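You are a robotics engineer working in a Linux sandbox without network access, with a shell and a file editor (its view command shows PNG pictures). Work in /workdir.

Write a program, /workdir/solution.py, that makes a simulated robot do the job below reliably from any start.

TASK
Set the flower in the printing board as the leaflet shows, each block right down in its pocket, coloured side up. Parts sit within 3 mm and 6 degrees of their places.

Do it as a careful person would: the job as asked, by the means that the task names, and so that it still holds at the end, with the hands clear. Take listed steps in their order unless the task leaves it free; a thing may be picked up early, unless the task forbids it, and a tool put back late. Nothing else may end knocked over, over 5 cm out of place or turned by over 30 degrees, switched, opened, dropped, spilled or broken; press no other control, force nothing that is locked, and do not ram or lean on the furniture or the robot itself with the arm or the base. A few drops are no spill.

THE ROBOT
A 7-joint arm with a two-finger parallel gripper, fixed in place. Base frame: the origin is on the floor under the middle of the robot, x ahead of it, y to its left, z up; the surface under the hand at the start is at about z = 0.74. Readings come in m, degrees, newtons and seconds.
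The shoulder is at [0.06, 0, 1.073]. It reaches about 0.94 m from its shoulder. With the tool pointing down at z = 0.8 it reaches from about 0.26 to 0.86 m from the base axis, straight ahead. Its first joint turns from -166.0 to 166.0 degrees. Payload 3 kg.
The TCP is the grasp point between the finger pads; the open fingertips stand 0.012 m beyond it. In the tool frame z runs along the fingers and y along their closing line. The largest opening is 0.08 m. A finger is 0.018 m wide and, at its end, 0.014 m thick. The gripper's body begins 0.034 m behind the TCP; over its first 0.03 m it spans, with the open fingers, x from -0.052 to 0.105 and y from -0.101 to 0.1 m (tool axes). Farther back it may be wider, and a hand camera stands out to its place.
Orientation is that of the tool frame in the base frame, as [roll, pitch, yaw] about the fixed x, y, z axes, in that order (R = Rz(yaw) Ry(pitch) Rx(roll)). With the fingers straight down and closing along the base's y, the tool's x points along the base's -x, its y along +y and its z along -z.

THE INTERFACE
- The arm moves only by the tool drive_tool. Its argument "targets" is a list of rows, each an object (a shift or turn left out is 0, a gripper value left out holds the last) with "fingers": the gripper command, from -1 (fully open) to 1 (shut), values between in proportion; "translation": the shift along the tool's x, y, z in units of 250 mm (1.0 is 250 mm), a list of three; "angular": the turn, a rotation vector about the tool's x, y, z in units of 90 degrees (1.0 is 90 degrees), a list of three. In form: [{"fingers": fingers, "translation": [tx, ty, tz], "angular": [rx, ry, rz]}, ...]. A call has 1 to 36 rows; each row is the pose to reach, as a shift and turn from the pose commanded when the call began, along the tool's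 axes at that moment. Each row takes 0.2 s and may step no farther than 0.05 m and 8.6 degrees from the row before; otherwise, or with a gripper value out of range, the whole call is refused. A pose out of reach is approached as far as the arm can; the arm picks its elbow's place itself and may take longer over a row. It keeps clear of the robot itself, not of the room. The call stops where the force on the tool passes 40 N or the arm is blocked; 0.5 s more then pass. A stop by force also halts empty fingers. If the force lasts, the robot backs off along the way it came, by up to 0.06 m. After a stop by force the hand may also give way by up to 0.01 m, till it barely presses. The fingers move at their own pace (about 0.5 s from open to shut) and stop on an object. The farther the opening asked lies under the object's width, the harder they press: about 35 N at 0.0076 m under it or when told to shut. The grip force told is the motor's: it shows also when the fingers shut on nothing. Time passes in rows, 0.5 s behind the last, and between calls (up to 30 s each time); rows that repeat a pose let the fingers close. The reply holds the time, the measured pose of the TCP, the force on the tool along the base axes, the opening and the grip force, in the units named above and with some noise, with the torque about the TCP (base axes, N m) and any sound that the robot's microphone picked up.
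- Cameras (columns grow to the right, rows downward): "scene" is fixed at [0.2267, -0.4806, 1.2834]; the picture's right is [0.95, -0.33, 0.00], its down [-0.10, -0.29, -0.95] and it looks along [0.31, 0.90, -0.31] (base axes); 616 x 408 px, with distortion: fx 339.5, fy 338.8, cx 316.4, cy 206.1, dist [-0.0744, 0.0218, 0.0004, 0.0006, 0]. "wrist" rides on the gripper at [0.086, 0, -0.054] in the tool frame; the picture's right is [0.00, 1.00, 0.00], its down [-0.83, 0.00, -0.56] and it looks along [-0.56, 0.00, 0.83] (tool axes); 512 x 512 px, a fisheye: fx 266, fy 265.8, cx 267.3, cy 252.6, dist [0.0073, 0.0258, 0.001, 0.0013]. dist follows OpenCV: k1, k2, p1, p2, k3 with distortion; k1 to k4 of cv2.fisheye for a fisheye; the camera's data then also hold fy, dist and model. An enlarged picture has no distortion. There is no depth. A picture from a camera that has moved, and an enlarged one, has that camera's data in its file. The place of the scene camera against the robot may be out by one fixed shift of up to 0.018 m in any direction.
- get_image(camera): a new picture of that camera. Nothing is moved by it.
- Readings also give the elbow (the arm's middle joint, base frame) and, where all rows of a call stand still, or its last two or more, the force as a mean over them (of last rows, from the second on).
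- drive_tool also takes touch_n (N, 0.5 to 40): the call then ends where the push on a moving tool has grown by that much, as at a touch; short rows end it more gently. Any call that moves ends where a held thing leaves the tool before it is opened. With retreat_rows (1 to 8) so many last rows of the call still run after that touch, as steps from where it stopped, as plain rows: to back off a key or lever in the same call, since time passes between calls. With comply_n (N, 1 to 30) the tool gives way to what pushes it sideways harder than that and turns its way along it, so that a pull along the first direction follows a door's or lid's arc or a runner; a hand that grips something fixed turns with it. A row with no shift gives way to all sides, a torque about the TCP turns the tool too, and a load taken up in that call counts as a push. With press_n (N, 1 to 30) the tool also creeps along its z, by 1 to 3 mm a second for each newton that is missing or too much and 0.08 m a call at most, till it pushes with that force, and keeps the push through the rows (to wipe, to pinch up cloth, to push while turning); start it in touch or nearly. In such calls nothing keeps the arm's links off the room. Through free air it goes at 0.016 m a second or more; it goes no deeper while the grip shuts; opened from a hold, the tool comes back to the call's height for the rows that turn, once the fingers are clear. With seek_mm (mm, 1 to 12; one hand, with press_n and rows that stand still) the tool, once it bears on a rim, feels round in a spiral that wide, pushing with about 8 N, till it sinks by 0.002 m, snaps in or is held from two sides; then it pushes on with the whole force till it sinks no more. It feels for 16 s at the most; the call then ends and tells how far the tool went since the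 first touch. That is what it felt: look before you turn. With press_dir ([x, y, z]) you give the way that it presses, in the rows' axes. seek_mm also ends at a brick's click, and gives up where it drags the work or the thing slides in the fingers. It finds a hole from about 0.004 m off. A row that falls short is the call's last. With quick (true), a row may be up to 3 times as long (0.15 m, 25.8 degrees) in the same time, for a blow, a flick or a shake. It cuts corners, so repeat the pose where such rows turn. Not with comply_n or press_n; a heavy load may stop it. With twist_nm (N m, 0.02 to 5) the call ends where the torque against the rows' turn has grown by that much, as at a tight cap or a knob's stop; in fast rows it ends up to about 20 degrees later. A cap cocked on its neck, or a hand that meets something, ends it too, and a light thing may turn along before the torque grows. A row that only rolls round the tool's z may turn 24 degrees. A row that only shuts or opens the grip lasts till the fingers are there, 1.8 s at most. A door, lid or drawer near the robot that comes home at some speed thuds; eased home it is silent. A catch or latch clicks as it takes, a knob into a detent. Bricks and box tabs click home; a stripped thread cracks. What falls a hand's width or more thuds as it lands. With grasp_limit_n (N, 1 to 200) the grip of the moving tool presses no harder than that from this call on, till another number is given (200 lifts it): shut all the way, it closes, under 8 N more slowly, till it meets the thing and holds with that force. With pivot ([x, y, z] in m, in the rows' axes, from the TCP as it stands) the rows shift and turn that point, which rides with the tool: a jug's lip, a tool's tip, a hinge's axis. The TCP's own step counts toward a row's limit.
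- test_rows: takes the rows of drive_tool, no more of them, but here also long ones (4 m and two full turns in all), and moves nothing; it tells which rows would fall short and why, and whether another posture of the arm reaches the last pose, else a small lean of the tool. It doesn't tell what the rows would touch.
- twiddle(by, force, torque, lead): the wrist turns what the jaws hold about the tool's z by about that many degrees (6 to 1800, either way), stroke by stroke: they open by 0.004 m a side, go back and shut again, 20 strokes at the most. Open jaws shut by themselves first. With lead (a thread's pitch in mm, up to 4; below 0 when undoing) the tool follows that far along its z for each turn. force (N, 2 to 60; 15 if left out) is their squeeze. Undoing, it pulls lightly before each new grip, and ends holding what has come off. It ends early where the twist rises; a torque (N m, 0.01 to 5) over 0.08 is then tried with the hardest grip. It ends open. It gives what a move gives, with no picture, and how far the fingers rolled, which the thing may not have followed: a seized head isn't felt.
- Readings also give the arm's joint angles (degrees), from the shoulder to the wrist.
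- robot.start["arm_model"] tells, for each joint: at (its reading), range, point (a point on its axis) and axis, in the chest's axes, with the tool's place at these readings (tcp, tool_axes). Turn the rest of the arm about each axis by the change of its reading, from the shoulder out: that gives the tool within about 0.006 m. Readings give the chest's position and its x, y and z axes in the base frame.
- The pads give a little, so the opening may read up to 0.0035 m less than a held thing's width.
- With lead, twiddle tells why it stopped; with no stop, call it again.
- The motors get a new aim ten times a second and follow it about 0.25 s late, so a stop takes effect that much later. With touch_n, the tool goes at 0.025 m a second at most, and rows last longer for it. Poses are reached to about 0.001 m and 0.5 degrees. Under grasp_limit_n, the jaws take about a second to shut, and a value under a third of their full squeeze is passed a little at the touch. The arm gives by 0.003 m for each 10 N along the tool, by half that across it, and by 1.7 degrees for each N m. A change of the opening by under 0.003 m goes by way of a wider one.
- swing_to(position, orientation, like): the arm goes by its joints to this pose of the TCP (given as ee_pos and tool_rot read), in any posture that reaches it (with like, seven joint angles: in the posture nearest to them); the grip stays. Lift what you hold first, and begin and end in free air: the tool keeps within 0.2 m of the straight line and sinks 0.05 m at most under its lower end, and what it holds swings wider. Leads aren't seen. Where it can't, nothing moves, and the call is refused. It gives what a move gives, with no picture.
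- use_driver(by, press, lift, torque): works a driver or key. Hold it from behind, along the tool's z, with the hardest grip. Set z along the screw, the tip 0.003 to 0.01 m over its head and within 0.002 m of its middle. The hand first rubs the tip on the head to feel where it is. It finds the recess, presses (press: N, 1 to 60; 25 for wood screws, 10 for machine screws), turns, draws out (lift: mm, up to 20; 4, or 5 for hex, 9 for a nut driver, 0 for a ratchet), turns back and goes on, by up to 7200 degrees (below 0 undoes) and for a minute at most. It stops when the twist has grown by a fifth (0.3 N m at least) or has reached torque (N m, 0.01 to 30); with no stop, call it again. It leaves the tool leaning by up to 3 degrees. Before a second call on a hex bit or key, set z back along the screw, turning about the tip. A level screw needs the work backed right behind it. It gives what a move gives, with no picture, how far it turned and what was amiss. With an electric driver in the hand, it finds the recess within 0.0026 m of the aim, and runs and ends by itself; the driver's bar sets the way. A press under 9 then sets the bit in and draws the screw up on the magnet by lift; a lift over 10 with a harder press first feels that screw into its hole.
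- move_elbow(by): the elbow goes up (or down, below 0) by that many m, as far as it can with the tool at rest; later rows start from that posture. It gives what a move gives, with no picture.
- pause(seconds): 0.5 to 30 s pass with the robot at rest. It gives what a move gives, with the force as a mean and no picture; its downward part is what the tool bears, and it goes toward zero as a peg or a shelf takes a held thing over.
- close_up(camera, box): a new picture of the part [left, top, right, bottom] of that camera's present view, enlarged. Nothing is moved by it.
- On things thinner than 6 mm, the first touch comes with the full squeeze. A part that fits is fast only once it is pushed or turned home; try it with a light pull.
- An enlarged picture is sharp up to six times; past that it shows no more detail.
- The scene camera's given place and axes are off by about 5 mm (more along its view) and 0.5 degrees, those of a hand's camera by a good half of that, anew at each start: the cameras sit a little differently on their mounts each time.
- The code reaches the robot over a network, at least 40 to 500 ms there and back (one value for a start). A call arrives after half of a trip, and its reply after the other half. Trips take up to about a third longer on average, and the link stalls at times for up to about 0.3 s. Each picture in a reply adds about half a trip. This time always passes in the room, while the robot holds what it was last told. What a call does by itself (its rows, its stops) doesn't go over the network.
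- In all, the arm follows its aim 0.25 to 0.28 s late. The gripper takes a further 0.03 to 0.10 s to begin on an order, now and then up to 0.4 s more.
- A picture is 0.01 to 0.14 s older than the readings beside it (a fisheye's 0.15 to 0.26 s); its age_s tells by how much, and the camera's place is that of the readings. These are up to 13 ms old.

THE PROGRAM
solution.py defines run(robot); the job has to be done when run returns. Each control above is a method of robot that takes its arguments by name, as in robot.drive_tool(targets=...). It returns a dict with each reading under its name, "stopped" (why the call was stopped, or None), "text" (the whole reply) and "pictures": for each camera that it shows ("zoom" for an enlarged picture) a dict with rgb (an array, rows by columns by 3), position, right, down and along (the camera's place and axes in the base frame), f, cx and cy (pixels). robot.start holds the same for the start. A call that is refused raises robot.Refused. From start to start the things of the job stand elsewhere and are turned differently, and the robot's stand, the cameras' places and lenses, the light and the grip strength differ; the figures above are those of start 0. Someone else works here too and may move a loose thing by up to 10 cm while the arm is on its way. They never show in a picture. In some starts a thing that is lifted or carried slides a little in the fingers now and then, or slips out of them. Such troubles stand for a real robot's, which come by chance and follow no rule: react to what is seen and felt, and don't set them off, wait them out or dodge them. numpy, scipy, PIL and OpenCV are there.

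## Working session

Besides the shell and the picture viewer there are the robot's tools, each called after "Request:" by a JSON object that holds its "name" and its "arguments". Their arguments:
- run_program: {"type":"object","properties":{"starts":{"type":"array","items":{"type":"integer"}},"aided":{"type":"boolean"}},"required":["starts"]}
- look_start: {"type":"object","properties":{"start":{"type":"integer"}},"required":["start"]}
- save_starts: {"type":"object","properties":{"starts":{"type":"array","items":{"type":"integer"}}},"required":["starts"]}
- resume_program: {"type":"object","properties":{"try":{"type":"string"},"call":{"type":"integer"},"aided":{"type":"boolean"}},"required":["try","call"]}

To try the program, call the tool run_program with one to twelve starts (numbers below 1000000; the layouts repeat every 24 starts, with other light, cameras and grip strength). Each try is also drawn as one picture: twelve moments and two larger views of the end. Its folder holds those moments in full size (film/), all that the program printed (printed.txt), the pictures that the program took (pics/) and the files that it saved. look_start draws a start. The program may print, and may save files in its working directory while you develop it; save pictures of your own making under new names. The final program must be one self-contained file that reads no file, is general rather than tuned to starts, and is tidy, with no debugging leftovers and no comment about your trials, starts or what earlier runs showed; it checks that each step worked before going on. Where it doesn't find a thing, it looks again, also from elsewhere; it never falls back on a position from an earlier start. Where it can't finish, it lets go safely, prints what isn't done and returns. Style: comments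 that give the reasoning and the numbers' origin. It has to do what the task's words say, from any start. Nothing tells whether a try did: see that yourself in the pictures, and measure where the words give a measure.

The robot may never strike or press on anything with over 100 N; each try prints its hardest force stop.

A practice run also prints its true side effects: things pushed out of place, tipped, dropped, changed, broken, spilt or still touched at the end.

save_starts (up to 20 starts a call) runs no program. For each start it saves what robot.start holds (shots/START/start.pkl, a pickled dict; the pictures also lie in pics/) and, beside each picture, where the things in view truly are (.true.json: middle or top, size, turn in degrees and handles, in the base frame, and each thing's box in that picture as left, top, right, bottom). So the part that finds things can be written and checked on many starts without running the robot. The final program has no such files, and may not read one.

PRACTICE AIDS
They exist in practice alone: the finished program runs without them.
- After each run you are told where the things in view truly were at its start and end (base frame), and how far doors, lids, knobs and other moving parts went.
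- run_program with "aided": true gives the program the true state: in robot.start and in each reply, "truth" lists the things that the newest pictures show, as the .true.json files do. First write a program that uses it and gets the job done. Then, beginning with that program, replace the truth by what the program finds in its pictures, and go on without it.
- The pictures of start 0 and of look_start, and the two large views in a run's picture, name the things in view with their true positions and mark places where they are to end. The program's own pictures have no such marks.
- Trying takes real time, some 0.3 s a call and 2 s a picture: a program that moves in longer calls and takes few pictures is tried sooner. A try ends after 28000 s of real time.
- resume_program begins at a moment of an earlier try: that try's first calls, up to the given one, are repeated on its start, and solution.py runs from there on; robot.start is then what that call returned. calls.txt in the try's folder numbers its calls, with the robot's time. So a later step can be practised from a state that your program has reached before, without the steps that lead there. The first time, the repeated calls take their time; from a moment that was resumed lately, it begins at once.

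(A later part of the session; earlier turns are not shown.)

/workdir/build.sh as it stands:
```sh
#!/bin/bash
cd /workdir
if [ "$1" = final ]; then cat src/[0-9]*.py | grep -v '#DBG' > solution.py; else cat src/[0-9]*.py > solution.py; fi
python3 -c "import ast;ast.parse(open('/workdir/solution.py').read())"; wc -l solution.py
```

```bash
cd /workdir && sed -n 261,500p src/80_job.py
```

```text
    def search(self, outlooks):
        """Look from one place after another till no block is missing.  Those that are upright on
        the table are known at a glance."""
        views = []
        for outlook in outlooks:
            if self.missing():
                self.travel(self.outlook(*outlook), WIDEST)
                views.append(self.look()[0])
        self.examine(views)

    def find_missing(self, near=None):
        """Search near a place first, then all over the table, then again from other sides."""
        if near is not None:
            x, y, _ = carried(inv(self.board), near)
            self.search([(min(x + 0.03, 0.03), y, 0.17, 0, 0)])
        self.search([(-0.06, 0.25, 0.15, 90, -8), (-0.08, 0.42, 0.15, 90, -8), (-0.16, 0.1, 0.15, 0, -8),
                     (-0.16, -0.1, 0.15, 0, -8), (-0.06, -0.25, 0.15, -90, -8),
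                     (-0.08, -0.42, 0.15, -90, -8), (-0.02, 0, 0.17, 0, 10)])
        row = (-0.5, -0.3, -0.1, 0.1, 0.3, 0.5)
        self.search([(-0.02, y, 0.18, 0, 15) for y in row] + [(-0.1, -y, 0.18, 150, 0) for y in row])
        for b in self.loose: print("   seen", b.kind.name, b.pose[:3, 3] / MM, round(yaw_of(b.pose), 1))  #DBG

    def check(self, pockets):
        """See which of these pockets hold the right block, level and right down.  It takes two
        views, since from one side a block that is proud and shifted toward it looks seated."""
        tools, views = [self.outlook(*outlook) for outlook in CHECK_OUTLOOKS], []
        for tool in sorted(tools, key=lambda tool: apart(tool, self.arm.aim)):
            self.travel(tool, WIDEST)
            views.append(self.close_up(np.vstack([pocket.points for pocket in pockets]), margin=0.05))
        self.filled = [pocket for pocket in self.filled if pocket not in pockets]
        for pocket in pockets:
            pose, agreed = fit_block(views, pocket.kind, pocket.pose, NO_ROLL, (4, 2.5, 1.5, 1.2))
            d = inv(pocket.pose) @ pose; print("   sits", d[:3, 3] / MM, round(rotation_vector(d)[1], 1), round(agreed, 2))  #DBG
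            if agreed > 0.7 and seated(pose, pocket):
                self.filled.append(pocket)
        for pocket in pockets:
            if pocket not in self.filled:
                self.find_missing(near=pocket.middle)

    # Handling

    def plan(self, kind):
        """What to do next in this step of the leaflet.  A block on the board goes first, as it
        may lie over a pocket; if its turn hasn't come, it is only set aside."""
        pockets = self.empty_pockets(kind)
        plans = [self.planner(block, pockets if block.kind is kind else []).best()
                 for block in self.loose if self.over_board(block.middle)]
        if not plans:
            # The wrist can't turn every petal to every pocket, so share the pockets out.
            blocks = [block for block in self.loose if block.kind is kind][:len(pockets)]
            table = [[self.planner(block, [pocket]).best() for pocket in pockets] for block in blocks]
            plans = min(([row[column] for row, column in zip(table, columns)]
                         for columns in itertools.permutations(range(len(pockets)))),
                        key=lambda plans: sum(min(plan.cost, 100) for plan in plans))
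        return min(plans + [Plan(np.inf)], key=lambda plan: plan.cost)

    def approach(self, kind):
        """Come over a block and see it there, since it may have been moved.  Gives the plan."""
        seen = []
        for _ in range(6):
            plan = self.plan(kind)
            if np.isinf(plan.cost):
                break
            hover = plan.block.pose @ plan.grip.taking @ shift(z=-HOVER)
            print("   plan", plan.block.kind.name, round(plan.cost, 2), "direct" if plan.pocket else "DETOUR %s" % plan.target[:3, 3], plan.block.pose[:3, 3] / MM, round(yaw_of(plan.block.pose), 1), "grip", np.round(Rotation.from_matrix((plan.grip.taking @ DOWN)[:3, :3]).as_euler("ZYX", degrees=True)), round(plan.grip.gap - plan.grip.width, 3))  #DBG
            near = plan.block in seen and apart(hover, self.arm.aim) < 0.03
            if self.travel(hover, plan.grip.gap) and near:
                return plan
            view, seen = self.look(plan.block)
            if difference(hover, self.arm.pose) > 0.25:  # a joint is at its stop
                print("   SHORT", self.arm.reading["joint angles"], difference(hover, self.arm.pose))  #DBG
                self.arm.failures.append(hover @ shift(z=HOVER))
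                seen = []
            if plan.block.kind in self.missing():
                self.examine([view])
                self.find_missing(near=plan.block.middle)
        return None

    def take(self, plan):
        """Tells whether the block is then in the fingers as planned."""
        arm, tool = self.arm, plan.block.pose @ plan.grip.taking
        if arm.ease(tool @ shift(z=-0.02)):
            arm.feel(tool, touch_n=5, step=3 * MM)
        if apart(arm.pose, tool) < 4 * MM:
            arm.set_gap(0)
            print("   gripped", arm.gap, plan.grip.width, (arm.pose - tool)[:3, 3] / MM)  #DBG
            # The pads give by up to 3.5 mm; a block that is only set aside may be held any way.
            if arm.holding and (not plan.pocket or abs(arm.gap + MM - plan.grip.width) < 3 * MM):
                return True
        print("   NOT TAKEN", (arm.pose - tool)[:3, 3] / MM, arm.reading["joint angles"])  #DBG
        arm.failures.append(tool)
        self.let_go(plan.grip.gap)
        return False

    def carry(self, plan):
        """Lift the block 15 mm above all that is on its way and bring it over its target."""
        arm, shape = self.arm, plan.block.kind.shape
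        over = plan.target @ plan.grip.holding
        tools = np.array(arm.way(arm.aim, over))
        room = self.obstacles().room(carried(tools @ inv(plan.grip.holding), shape.hull))
        over[2, 3] = (tools[:, 2, 3] - room).max() + 15 * MM
        return arm.rise(max(over[2, 3] - arm.aim[2, 3], 5 * MM)) and self.travel(over)

    def held_pose(self, kind, expected):
        """The block's pose in the tool's frame, as it may have slid; None if it isn't seen there."""
        view = self.close_up(carried(self.arm.aim @ expected, kind.shape.hull), margin=0.25)
        if not self.arm.holding:
            return None
        tool = self.arm.pose
        pose, agreed = fit_block([view], kind, tool @ expected, NO_ROLL, (4, 2, 1, 0.7))
        if agreed < 0.8:
            print("   (held", agreed)  #DBG
            sight = (view, np.where(view.colour_masks()[kind.colour], 1, -1))
            slid = search_pose([sight], kind.shape, tool @ expected, (5, 1, 5, 0, 10, 4))
            pose, agreed = max((pose, agreed), fit_block([view], kind, slid, NO_ROLL, (2, 1, 0.7)),
                               key=lambda fit: fit[1])
        d = inv(expected) @ inv(tool) @ pose; print("   held", d[:3, 3] / MM, rotation_vector(d), round(agreed, 2))  #DBG
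        return inv(tool) @ pose if agreed > 0.5 else None

    def insert(self, plan):
        """Feel the held block down to its pocket's floor.  Tells whether it is in the pocket."""
        arm, held = self.arm, inv(plan.grip.holding)

        def tool_for(height):                            # of the block over the pocket's floor
            return shift(z=height) @ plan.target @ inv(held)

        def height():
            return (arm.pose @ held - plan.target)[2, 3]

        for _ in range(3):
            held = self.held_pose(plan.block.kind, held)
            if held is None:
                return False
            if not arm.ease(tool_for(POCKET_DEPTH + 4 * MM)):
                break
            arm.feel(tool_for(-3 * MM), touch_n=3, step=MM)
            print("   down", (arm.pose @ held - plan.target)[:3, 3] / MM)  #DBG
            if arm.holding and MM < height() < POCKET_DEPTH / 2:         # it rubs on a wall
                arm.feel(tool_for(-3 * MM), touch_n=8, step=MM)
                print("   pushed", (arm.pose @ held - plan.target)[:3, 3] / MM, arm.reading["contact_force"], (arm.pose - arm.aim)[2, 3] / MM)  #DBG
            if arm.holding and height() > 1.5 * MM:      # the arm missed by more than the play
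                arm.press([arm.aim] * 2, 8, seek_mm=3)   # too light to slide the grip
                print("   sought", (arm.pose @ held - plan.target)[:3, 3] / MM)  #DBG
            if height() < 1.5 * MM:                      # it is known to about 0.5 mm
                return True
            arm.rise(15 * MM)
        arm.failures.append(tool_for(0))
        return False

    def let_go(self, gap):
        """Take the load off first, or the hand would spring down as the fingers open."""
        arm = self.arm
        if arm.pose[2, 3] > arm.aim[2, 3] + MM:
            arm.rise(arm.pose[2, 3] - arm.aim[2, 3])
        arm.set_gap(gap)
        arm.move(arm.aim @ shift(z=-HOVER))

    def set_down(self):
        """Lower the block till it bears, and open so that it is free to settle."""
        self.arm.feel(shift(z=self.table - self.arm.aim[2, 3]) @ self.arm.aim, touch_n=2, step=2 * MM)
        self.let_go(self.arm.gap + SETTLING)

    def drag(self, plan):
        arm, tool = self.arm, plan.block.pose @ plan.grip.taking
        arm.set_gap(0)
        if not (arm.feel(tool, touch_n=2) and arm.feel(shift(z=-0.02) @ tool, touch_n=2, step=2 * MM)):
            step = (plan.target - plan.block.pose)[:3, 3]
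            arm.press([shift(*part * step) @ arm.aim for part in np.linspace(0, 1, 11)], 5, touch_n=15)
        arm.move(arm.aim @ shift(z=-HOVER))

    def move_block(self, plan):
        """Carry a plan out, and find where the block is afterwards."""
        arm, pocket = self.arm, plan.pocket
        self.loose.remove(plan.block)
        if not plan.grip.width:
            self.drag(plan)
        elif self.take(plan) and self.carry(plan) and pocket and self.insert(plan):
            self.let_go(plan.grip.width + RELEASE)
            self.check([pocket])
        elif arm.holding:
            if pocket:                                   # back to the table, for a new grip
                print("   NOT INSERTED")  #DBG
                planner = self.planner(plan.block, [pocket])
                self.carry(planner.parking(plan.grip, *planner.free_places()))
            self.set_down()
        if plan.block.kind in self.missing():
            self.find_missing(near=arm.aim[:3, 3])

    def prepare(self):
        petals = self.read_leaflet(self.find_board())
        print("petals", [k.colour for k in petals])  #DBG
        self.measure_board()
        seat = shift(z=BLOCK_HEIGHT - POCKET_DEPTH)
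        self.pockets = [Block(kind, self.board @ pose @ seat)
                        for kind, (_, pose) in zip([CENTRE, *petals, STALK, LEAVES, LEAVES], RIMS)]
        import pickle; pickle.dump((self.board, self.mount, self.cast, self.leaflet, self.camera), open("cal.pkl", "wb"))  #DBG
        self.find_missing()

    def work(self):
        self.prepare()
        tries = Counter()
        while len(self.filled) < len(self.pockets):
            kind = next(kind for kind in KINDS if self.empty_pockets(kind))
            tries[kind] += 1
            print("==", kind.name, self.arm.reading["clock"])  #DBG
            if tries[kind] > kind.count + 20:
                raise GiveUp(f"a {kind.name} doesn't go into its pocket")
            plan = self.approach(kind)
            if not plan:                                 # look at everything afresh, once
                self.loose = []
                self.find_missing()
                plan = self.approach(kind)
            if plan:
                self.move_block(plan)
            elif self.empty_pockets(kind):
                raise GiveUp(f"no {kind.name} is found where it can be gripped")
            if len(self.filled) == len(self.pockets):    # this also leaves the hand well clear
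                self.loose = []
                self.check(self.pockets)
        print("filled", len(self.filled), self.arm.reading["clock"])  #DBG

    def break_off(self, trouble):
        """Leave nothing in the fingers, get the hand clear and tell what is left to do."""
        left = [pocket.kind.name for pocket in self.pockets if pocket not in self.filled]
        print(f"Not done: {trouble}. Still to be set: {', '.join(left) if self.pockets else 'all blocks'}.")
        if self.arm.holding:
            self.set_down()
        self.arm.rise(HOVER)
```

```bash
cd /workdir && cp -r src src_v4_backup && cp solution.py dev/solution_v4_dev.py && ./build.sh final && awk 'length>100{print FILENAME":"FNR": "length}' solution.py | wc -l; python3 -m pyflakes solution.py; python3 -m pycodestyle --max-line-length=100 solution.py 2>&1 | head -5; python3 -m black --version; grep -n "left the tool" runs/022_start76/calls.txt | head -3; head -5 runs/022_start76/calls.txt | cut -c1-250; cat dev/ed.py; cat dev/test_fumble.py
```

```text
1432 solution.py
43
python3.13: No module named pycodestyle
1 3.2 s drive_tool
2 5.2 s pause
3 5.5 s get_image
4 8.7 s drive_tool
5 10.8 s pause
def sub(name,old,new,count=1):
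    import glob
    p=glob.glob('/workdir/src/%s*.py'%name)[0]; s=open(p).read()
    assert old in s,(name,old[:60])
    open(p,'w').write(s.replace(old,new,count))
def span(name,a,b,new):
    import glob
    p=glob.glob('/workdir/src/%s*.py'%name)[0]; s=open(p).read()
    i=s.index(a); j=s.index(b,i) if b else len(s)
    open(p,'w').write(s[:i]+new+s[j:])


class Fumbler(Job):
    """Practice only: lets blocks fall on purpose."""
    def __init__(self, robot):
        super().__init__(robot)
        self.rng = np.random.default_rng(int(robot.start["pictures"]["wrist"]["rgb"].sum()) + SEED)
        self.left = {k: n for k, n in zip(KINDS, FUMBLES)}
        self.true = []

    def picture(self):
        if self.arm.reading["clock"] > 1500: raise GiveUp("TIME")
        self.arm.settle()
        r = self.robot.get_image(camera="wrist"); self.true = r.get("truth") or []
        return View(r["pictures"]["wrist"], self.mount, self.cast)

    def inspect(self, place):
        kinds = self.missing()
        super().inspect(place)
        things = self.true if isinstance(self.true, list) else sum((v["things"] if isinstance(v, dict) else v for v in self.true.values()), [])
        for t in things:
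            if "block" in t["name"] and norm(np.array(t["centre"][:2]) - place[:2]) < 0.05 and any(k.name in t["name"] for k in kinds):
                print("   TRUE", t["name"], t["centre"], "tilt", t["tilt"], "board", carried(inv(self.board), t["centre"])[:2])
        if self.loose and self.loose[-1].inspected: print("   MINE", self.loose[-1].middle / MM, "tilt", round(tilt_of(self.loose[-1].pose)))

    def insert(self, plan):
        kind, arm, rng = plan.block.kind, self.arm, self.rng
        if self.left[kind] <= 0 or rng.random() > 1.3 * self.left[kind] / len(self.empty_pockets(kind)):
            return super().insert(plan)
        self.left[kind] -= 1
        obstacles = self.obstacles()
        for _ in range(200):
            roll = rng.uniform(-25, 25) if kind is CENTRE else rng.choice([-1, 1]) * rng.uniform(25, 75)
            spot = carried(self.board, [rng.uniform(-0.18, 0.05), rng.uniform(-0.13, 0.13), 0.03])
            tool = arm.aim @ turn(x=roll); tool[:3, 3] = spot
            tool = shift(*spot) @ turn(z=rng.uniform(-40, 40)) @ shift(*-spot) @ tool
            tools = np.array([shift(z=z) @ tool for z in np.arange(0, 0.09, 0.003)])
            ok = obstacles.allow(tools, 0.05) & (obstacles.room(carried(tools @ inv(plan.grip.holding), kind.shape.hull)) > 0.005) & (arm.strain(tools) < 0.5)
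            if ok.any():
                break
        tool = tools[ok.argmax()]
        print("   FUMBLE", kind.name, round(roll), carried(inv(self.board), tool[:3, 3]))
        arm.rise(0.05); back = arm.aim
        arm.move(shift(z=0.03) @ tool); arm.move(tool); arm.set_gap(plan.grip.width + 0.02); arm.rise(0.04); arm.move(shift(*arm.aim[:3, 3] - back[:3, 3]) @ back)
        return False


def run(robot):
    np.set_printoptions(precision=2, suppress=True, linewidth=200)
    job = Fumbler(robot)
    try:
        job.work()
    except GiveUp as trouble:
        print("Not done:", trouble)
    print(" " * 2600 + ".")
python3.13: No module named pyflakes
python3.13: No module named black
```

```bash
cd /workdir && for f in src/*.py; do grep -v '#DBG' $f | awk -v f=$f 'length>100{print substr(f,5,2)": "$0}'; done
```

```text
20:                                 *(self.normals[first::4] * along[4] * CAP_HEIGHT / 2 for first in (0, 2))])
30:     """Colours with most of their brightness taken out, so that a shadow's edge counts for little."""
30:         best = np.clip(best - 1 + np.argmax([slope[rows, best + k] for k in (-1, 0, 1)], 0), 1, last)
40:     wood = detail(plan[..., 1] * np.float32(np.interp(warmth, (0.05, 0.2, 0.55, 0.7), (0, 1, 1, 0))))
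50:             change[free] = -np.linalg.solve(weighted @ slopes + 0.01 * reach ** 2 * np.eye(len(free)),
50:                       * view.sample(points, image)).sum(1) / norm(view.eye - poses[:, :3, 3], axis=1) ** 2
50:         solid = mask[patch].mean() > 0.6 and area > convex * cv2.contourArea(cv2.convexHull(outline))
60:     """An angle of the hand against the arm, in the turn that is centred on the last joint's range."""
60:         pose[:3, :3] = Rotation.from_euler("xyz", self.reading["tool_rot"], degrees=True).as_matrix()
60:         the last joint's stops and a straight wrist; infinite beyond.  The elbow is taken to be up."""
60:             slope = (np.arccos((self.fore ** 2 + span ** 2 - self.upper ** 2) / (2 * self.fore * span))
60:         cost = (np.maximum([(0.04 - spare) / 0.02, (30 - to_stop) / 15, (12 - bend) / 10], 0) ** 2).sum(0)
60:         count = int(max(norm(travel) / (0.02 if self.holding else 0.04), np.hypot(swing, norm(lean)) / 7.2)) + 1
70:         depth = np.ptp(z) / 2 if abs(side) == skew == 90 else 6 * MM     # a wheel is held at its axle
70:             contact = shift(0, (y.max() + y.min()) / 2, z.max() - depth + shallow + abs(pitch) / 12 * MM)
70:             taking, holding = (frame @ contact @ turn(y=-pitch) @ turn(x=r) @ DOWN @ shift(z=-6 * MM)
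70:         return np.int32(np.clip(np.round(points[..., :2] / self.CELL) + self.HALF, 0, 2 * self.HALF - 1))
70:         body = cv2.fillConvexPoly(np.zeros_like(part), hull - (left, top), float(points[:, 2].max()))
70:         return (self.room(carried(tools, fingers)) > MM) & (self.room(carried(tools, HAND)) > 5 * MM)
70:         return (self.effort(pose @ [grip.taking for grip in choices], [grip.gap for grip in choices])
70:         tools = np.array([top @ shift(z=9 * MM) @ turn(z=heading) @ turn(y=-lean) @ DOWN @ shift(z=-FINGERTIP)
70:         return (self.obstacles.heights[cells[..., 1], cells[..., 0]] > self.board[2, 3] - 0.015).mean(1)
70:                             for place in places[np.argsort(costs)[:2]] for yaw in range(0, 360, 30)])
70:         for x, y, _ in BOARD_CORNERS[[0, 3]]:                            # those away from the leaflet
80:         return [pocket for pocket in self.pockets if pocket.kind is kind and pocket not in self.filled]
80:         return View(self.robot.get_image(camera="wrist")["pictures"]["wrist"], self.mount, self.cast)
80:                 flower = carried(self.leaflet, on_card(DRAWN_FLOWER + lattice(*[(-0.05, 0.05)] * 2)))
80:                 flower = carried(self.leaflet, on_card(DRAWN_FLOWER + lattice(*[(-0.05, 0.05)] * 2)))
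80:         for block in [block for block in self.loose if block is sought or self.in_sight(view, block)]:
80:         self.loose = seen + [old for old in others if all(norm(old.middle - new.middle) > 0.015 for new in seen)]
80:         options = lattice(range(0, 360, 20), (0, 15, -15, 30), (0.07, 0.11, 0.15), (-0.04, 0, 0.04, 0.08))
80:         tools = np.array([shift(*place) @ turn(z=heading) @ turn(y=-lean) @ shift(past, 0, height) @ DOWN
80:             pockets = [pocket for pocket in self.empty_pockets(block.kind) if seated(block.pose, pocket)]
80:         """Inspect what in these pictures could be a missing block: paint first, the largest first."""
80:         self.search([(-0.06, 0.25, 0.15, 90, -8), (-0.08, 0.42, 0.15, 90, -8), (-0.16, 0.1, 0.15, 0, -8),
80:         self.search([(-0.02, y, 0.18, 0, 15) for y in row] + [(-0.1, -y, 0.18, 150, 0) for y in row])
80:             views.append(self.close_up(np.vstack([pocket.points for pocket in pockets]), margin=0.05))
80:             table = [[self.planner(block, [pocket]).best() for pocket in pockets] for block in blocks]
80:         """The block's pose in the tool's frame, as it may have slid; None if it isn't seen there."""
80:         self.arm.feel(shift(z=self.table - self.arm.aim[2, 3]) @ self.arm.aim, touch_n=2, step=2 * MM)
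80:         if not (arm.feel(tool, touch_n=2) and arm.feel(shift(z=-0.02) @ tool, touch_n=2, step=2 * MM)):
80:             arm.press([shift(*part * step) @ arm.aim for part in np.linspace(0, 1, 11)], 5, touch_n=15)
80:         print(f"Not done: {trouble}. Still to be set: {', '.join(left) if self.pockets else 'all blocks'}.")
```

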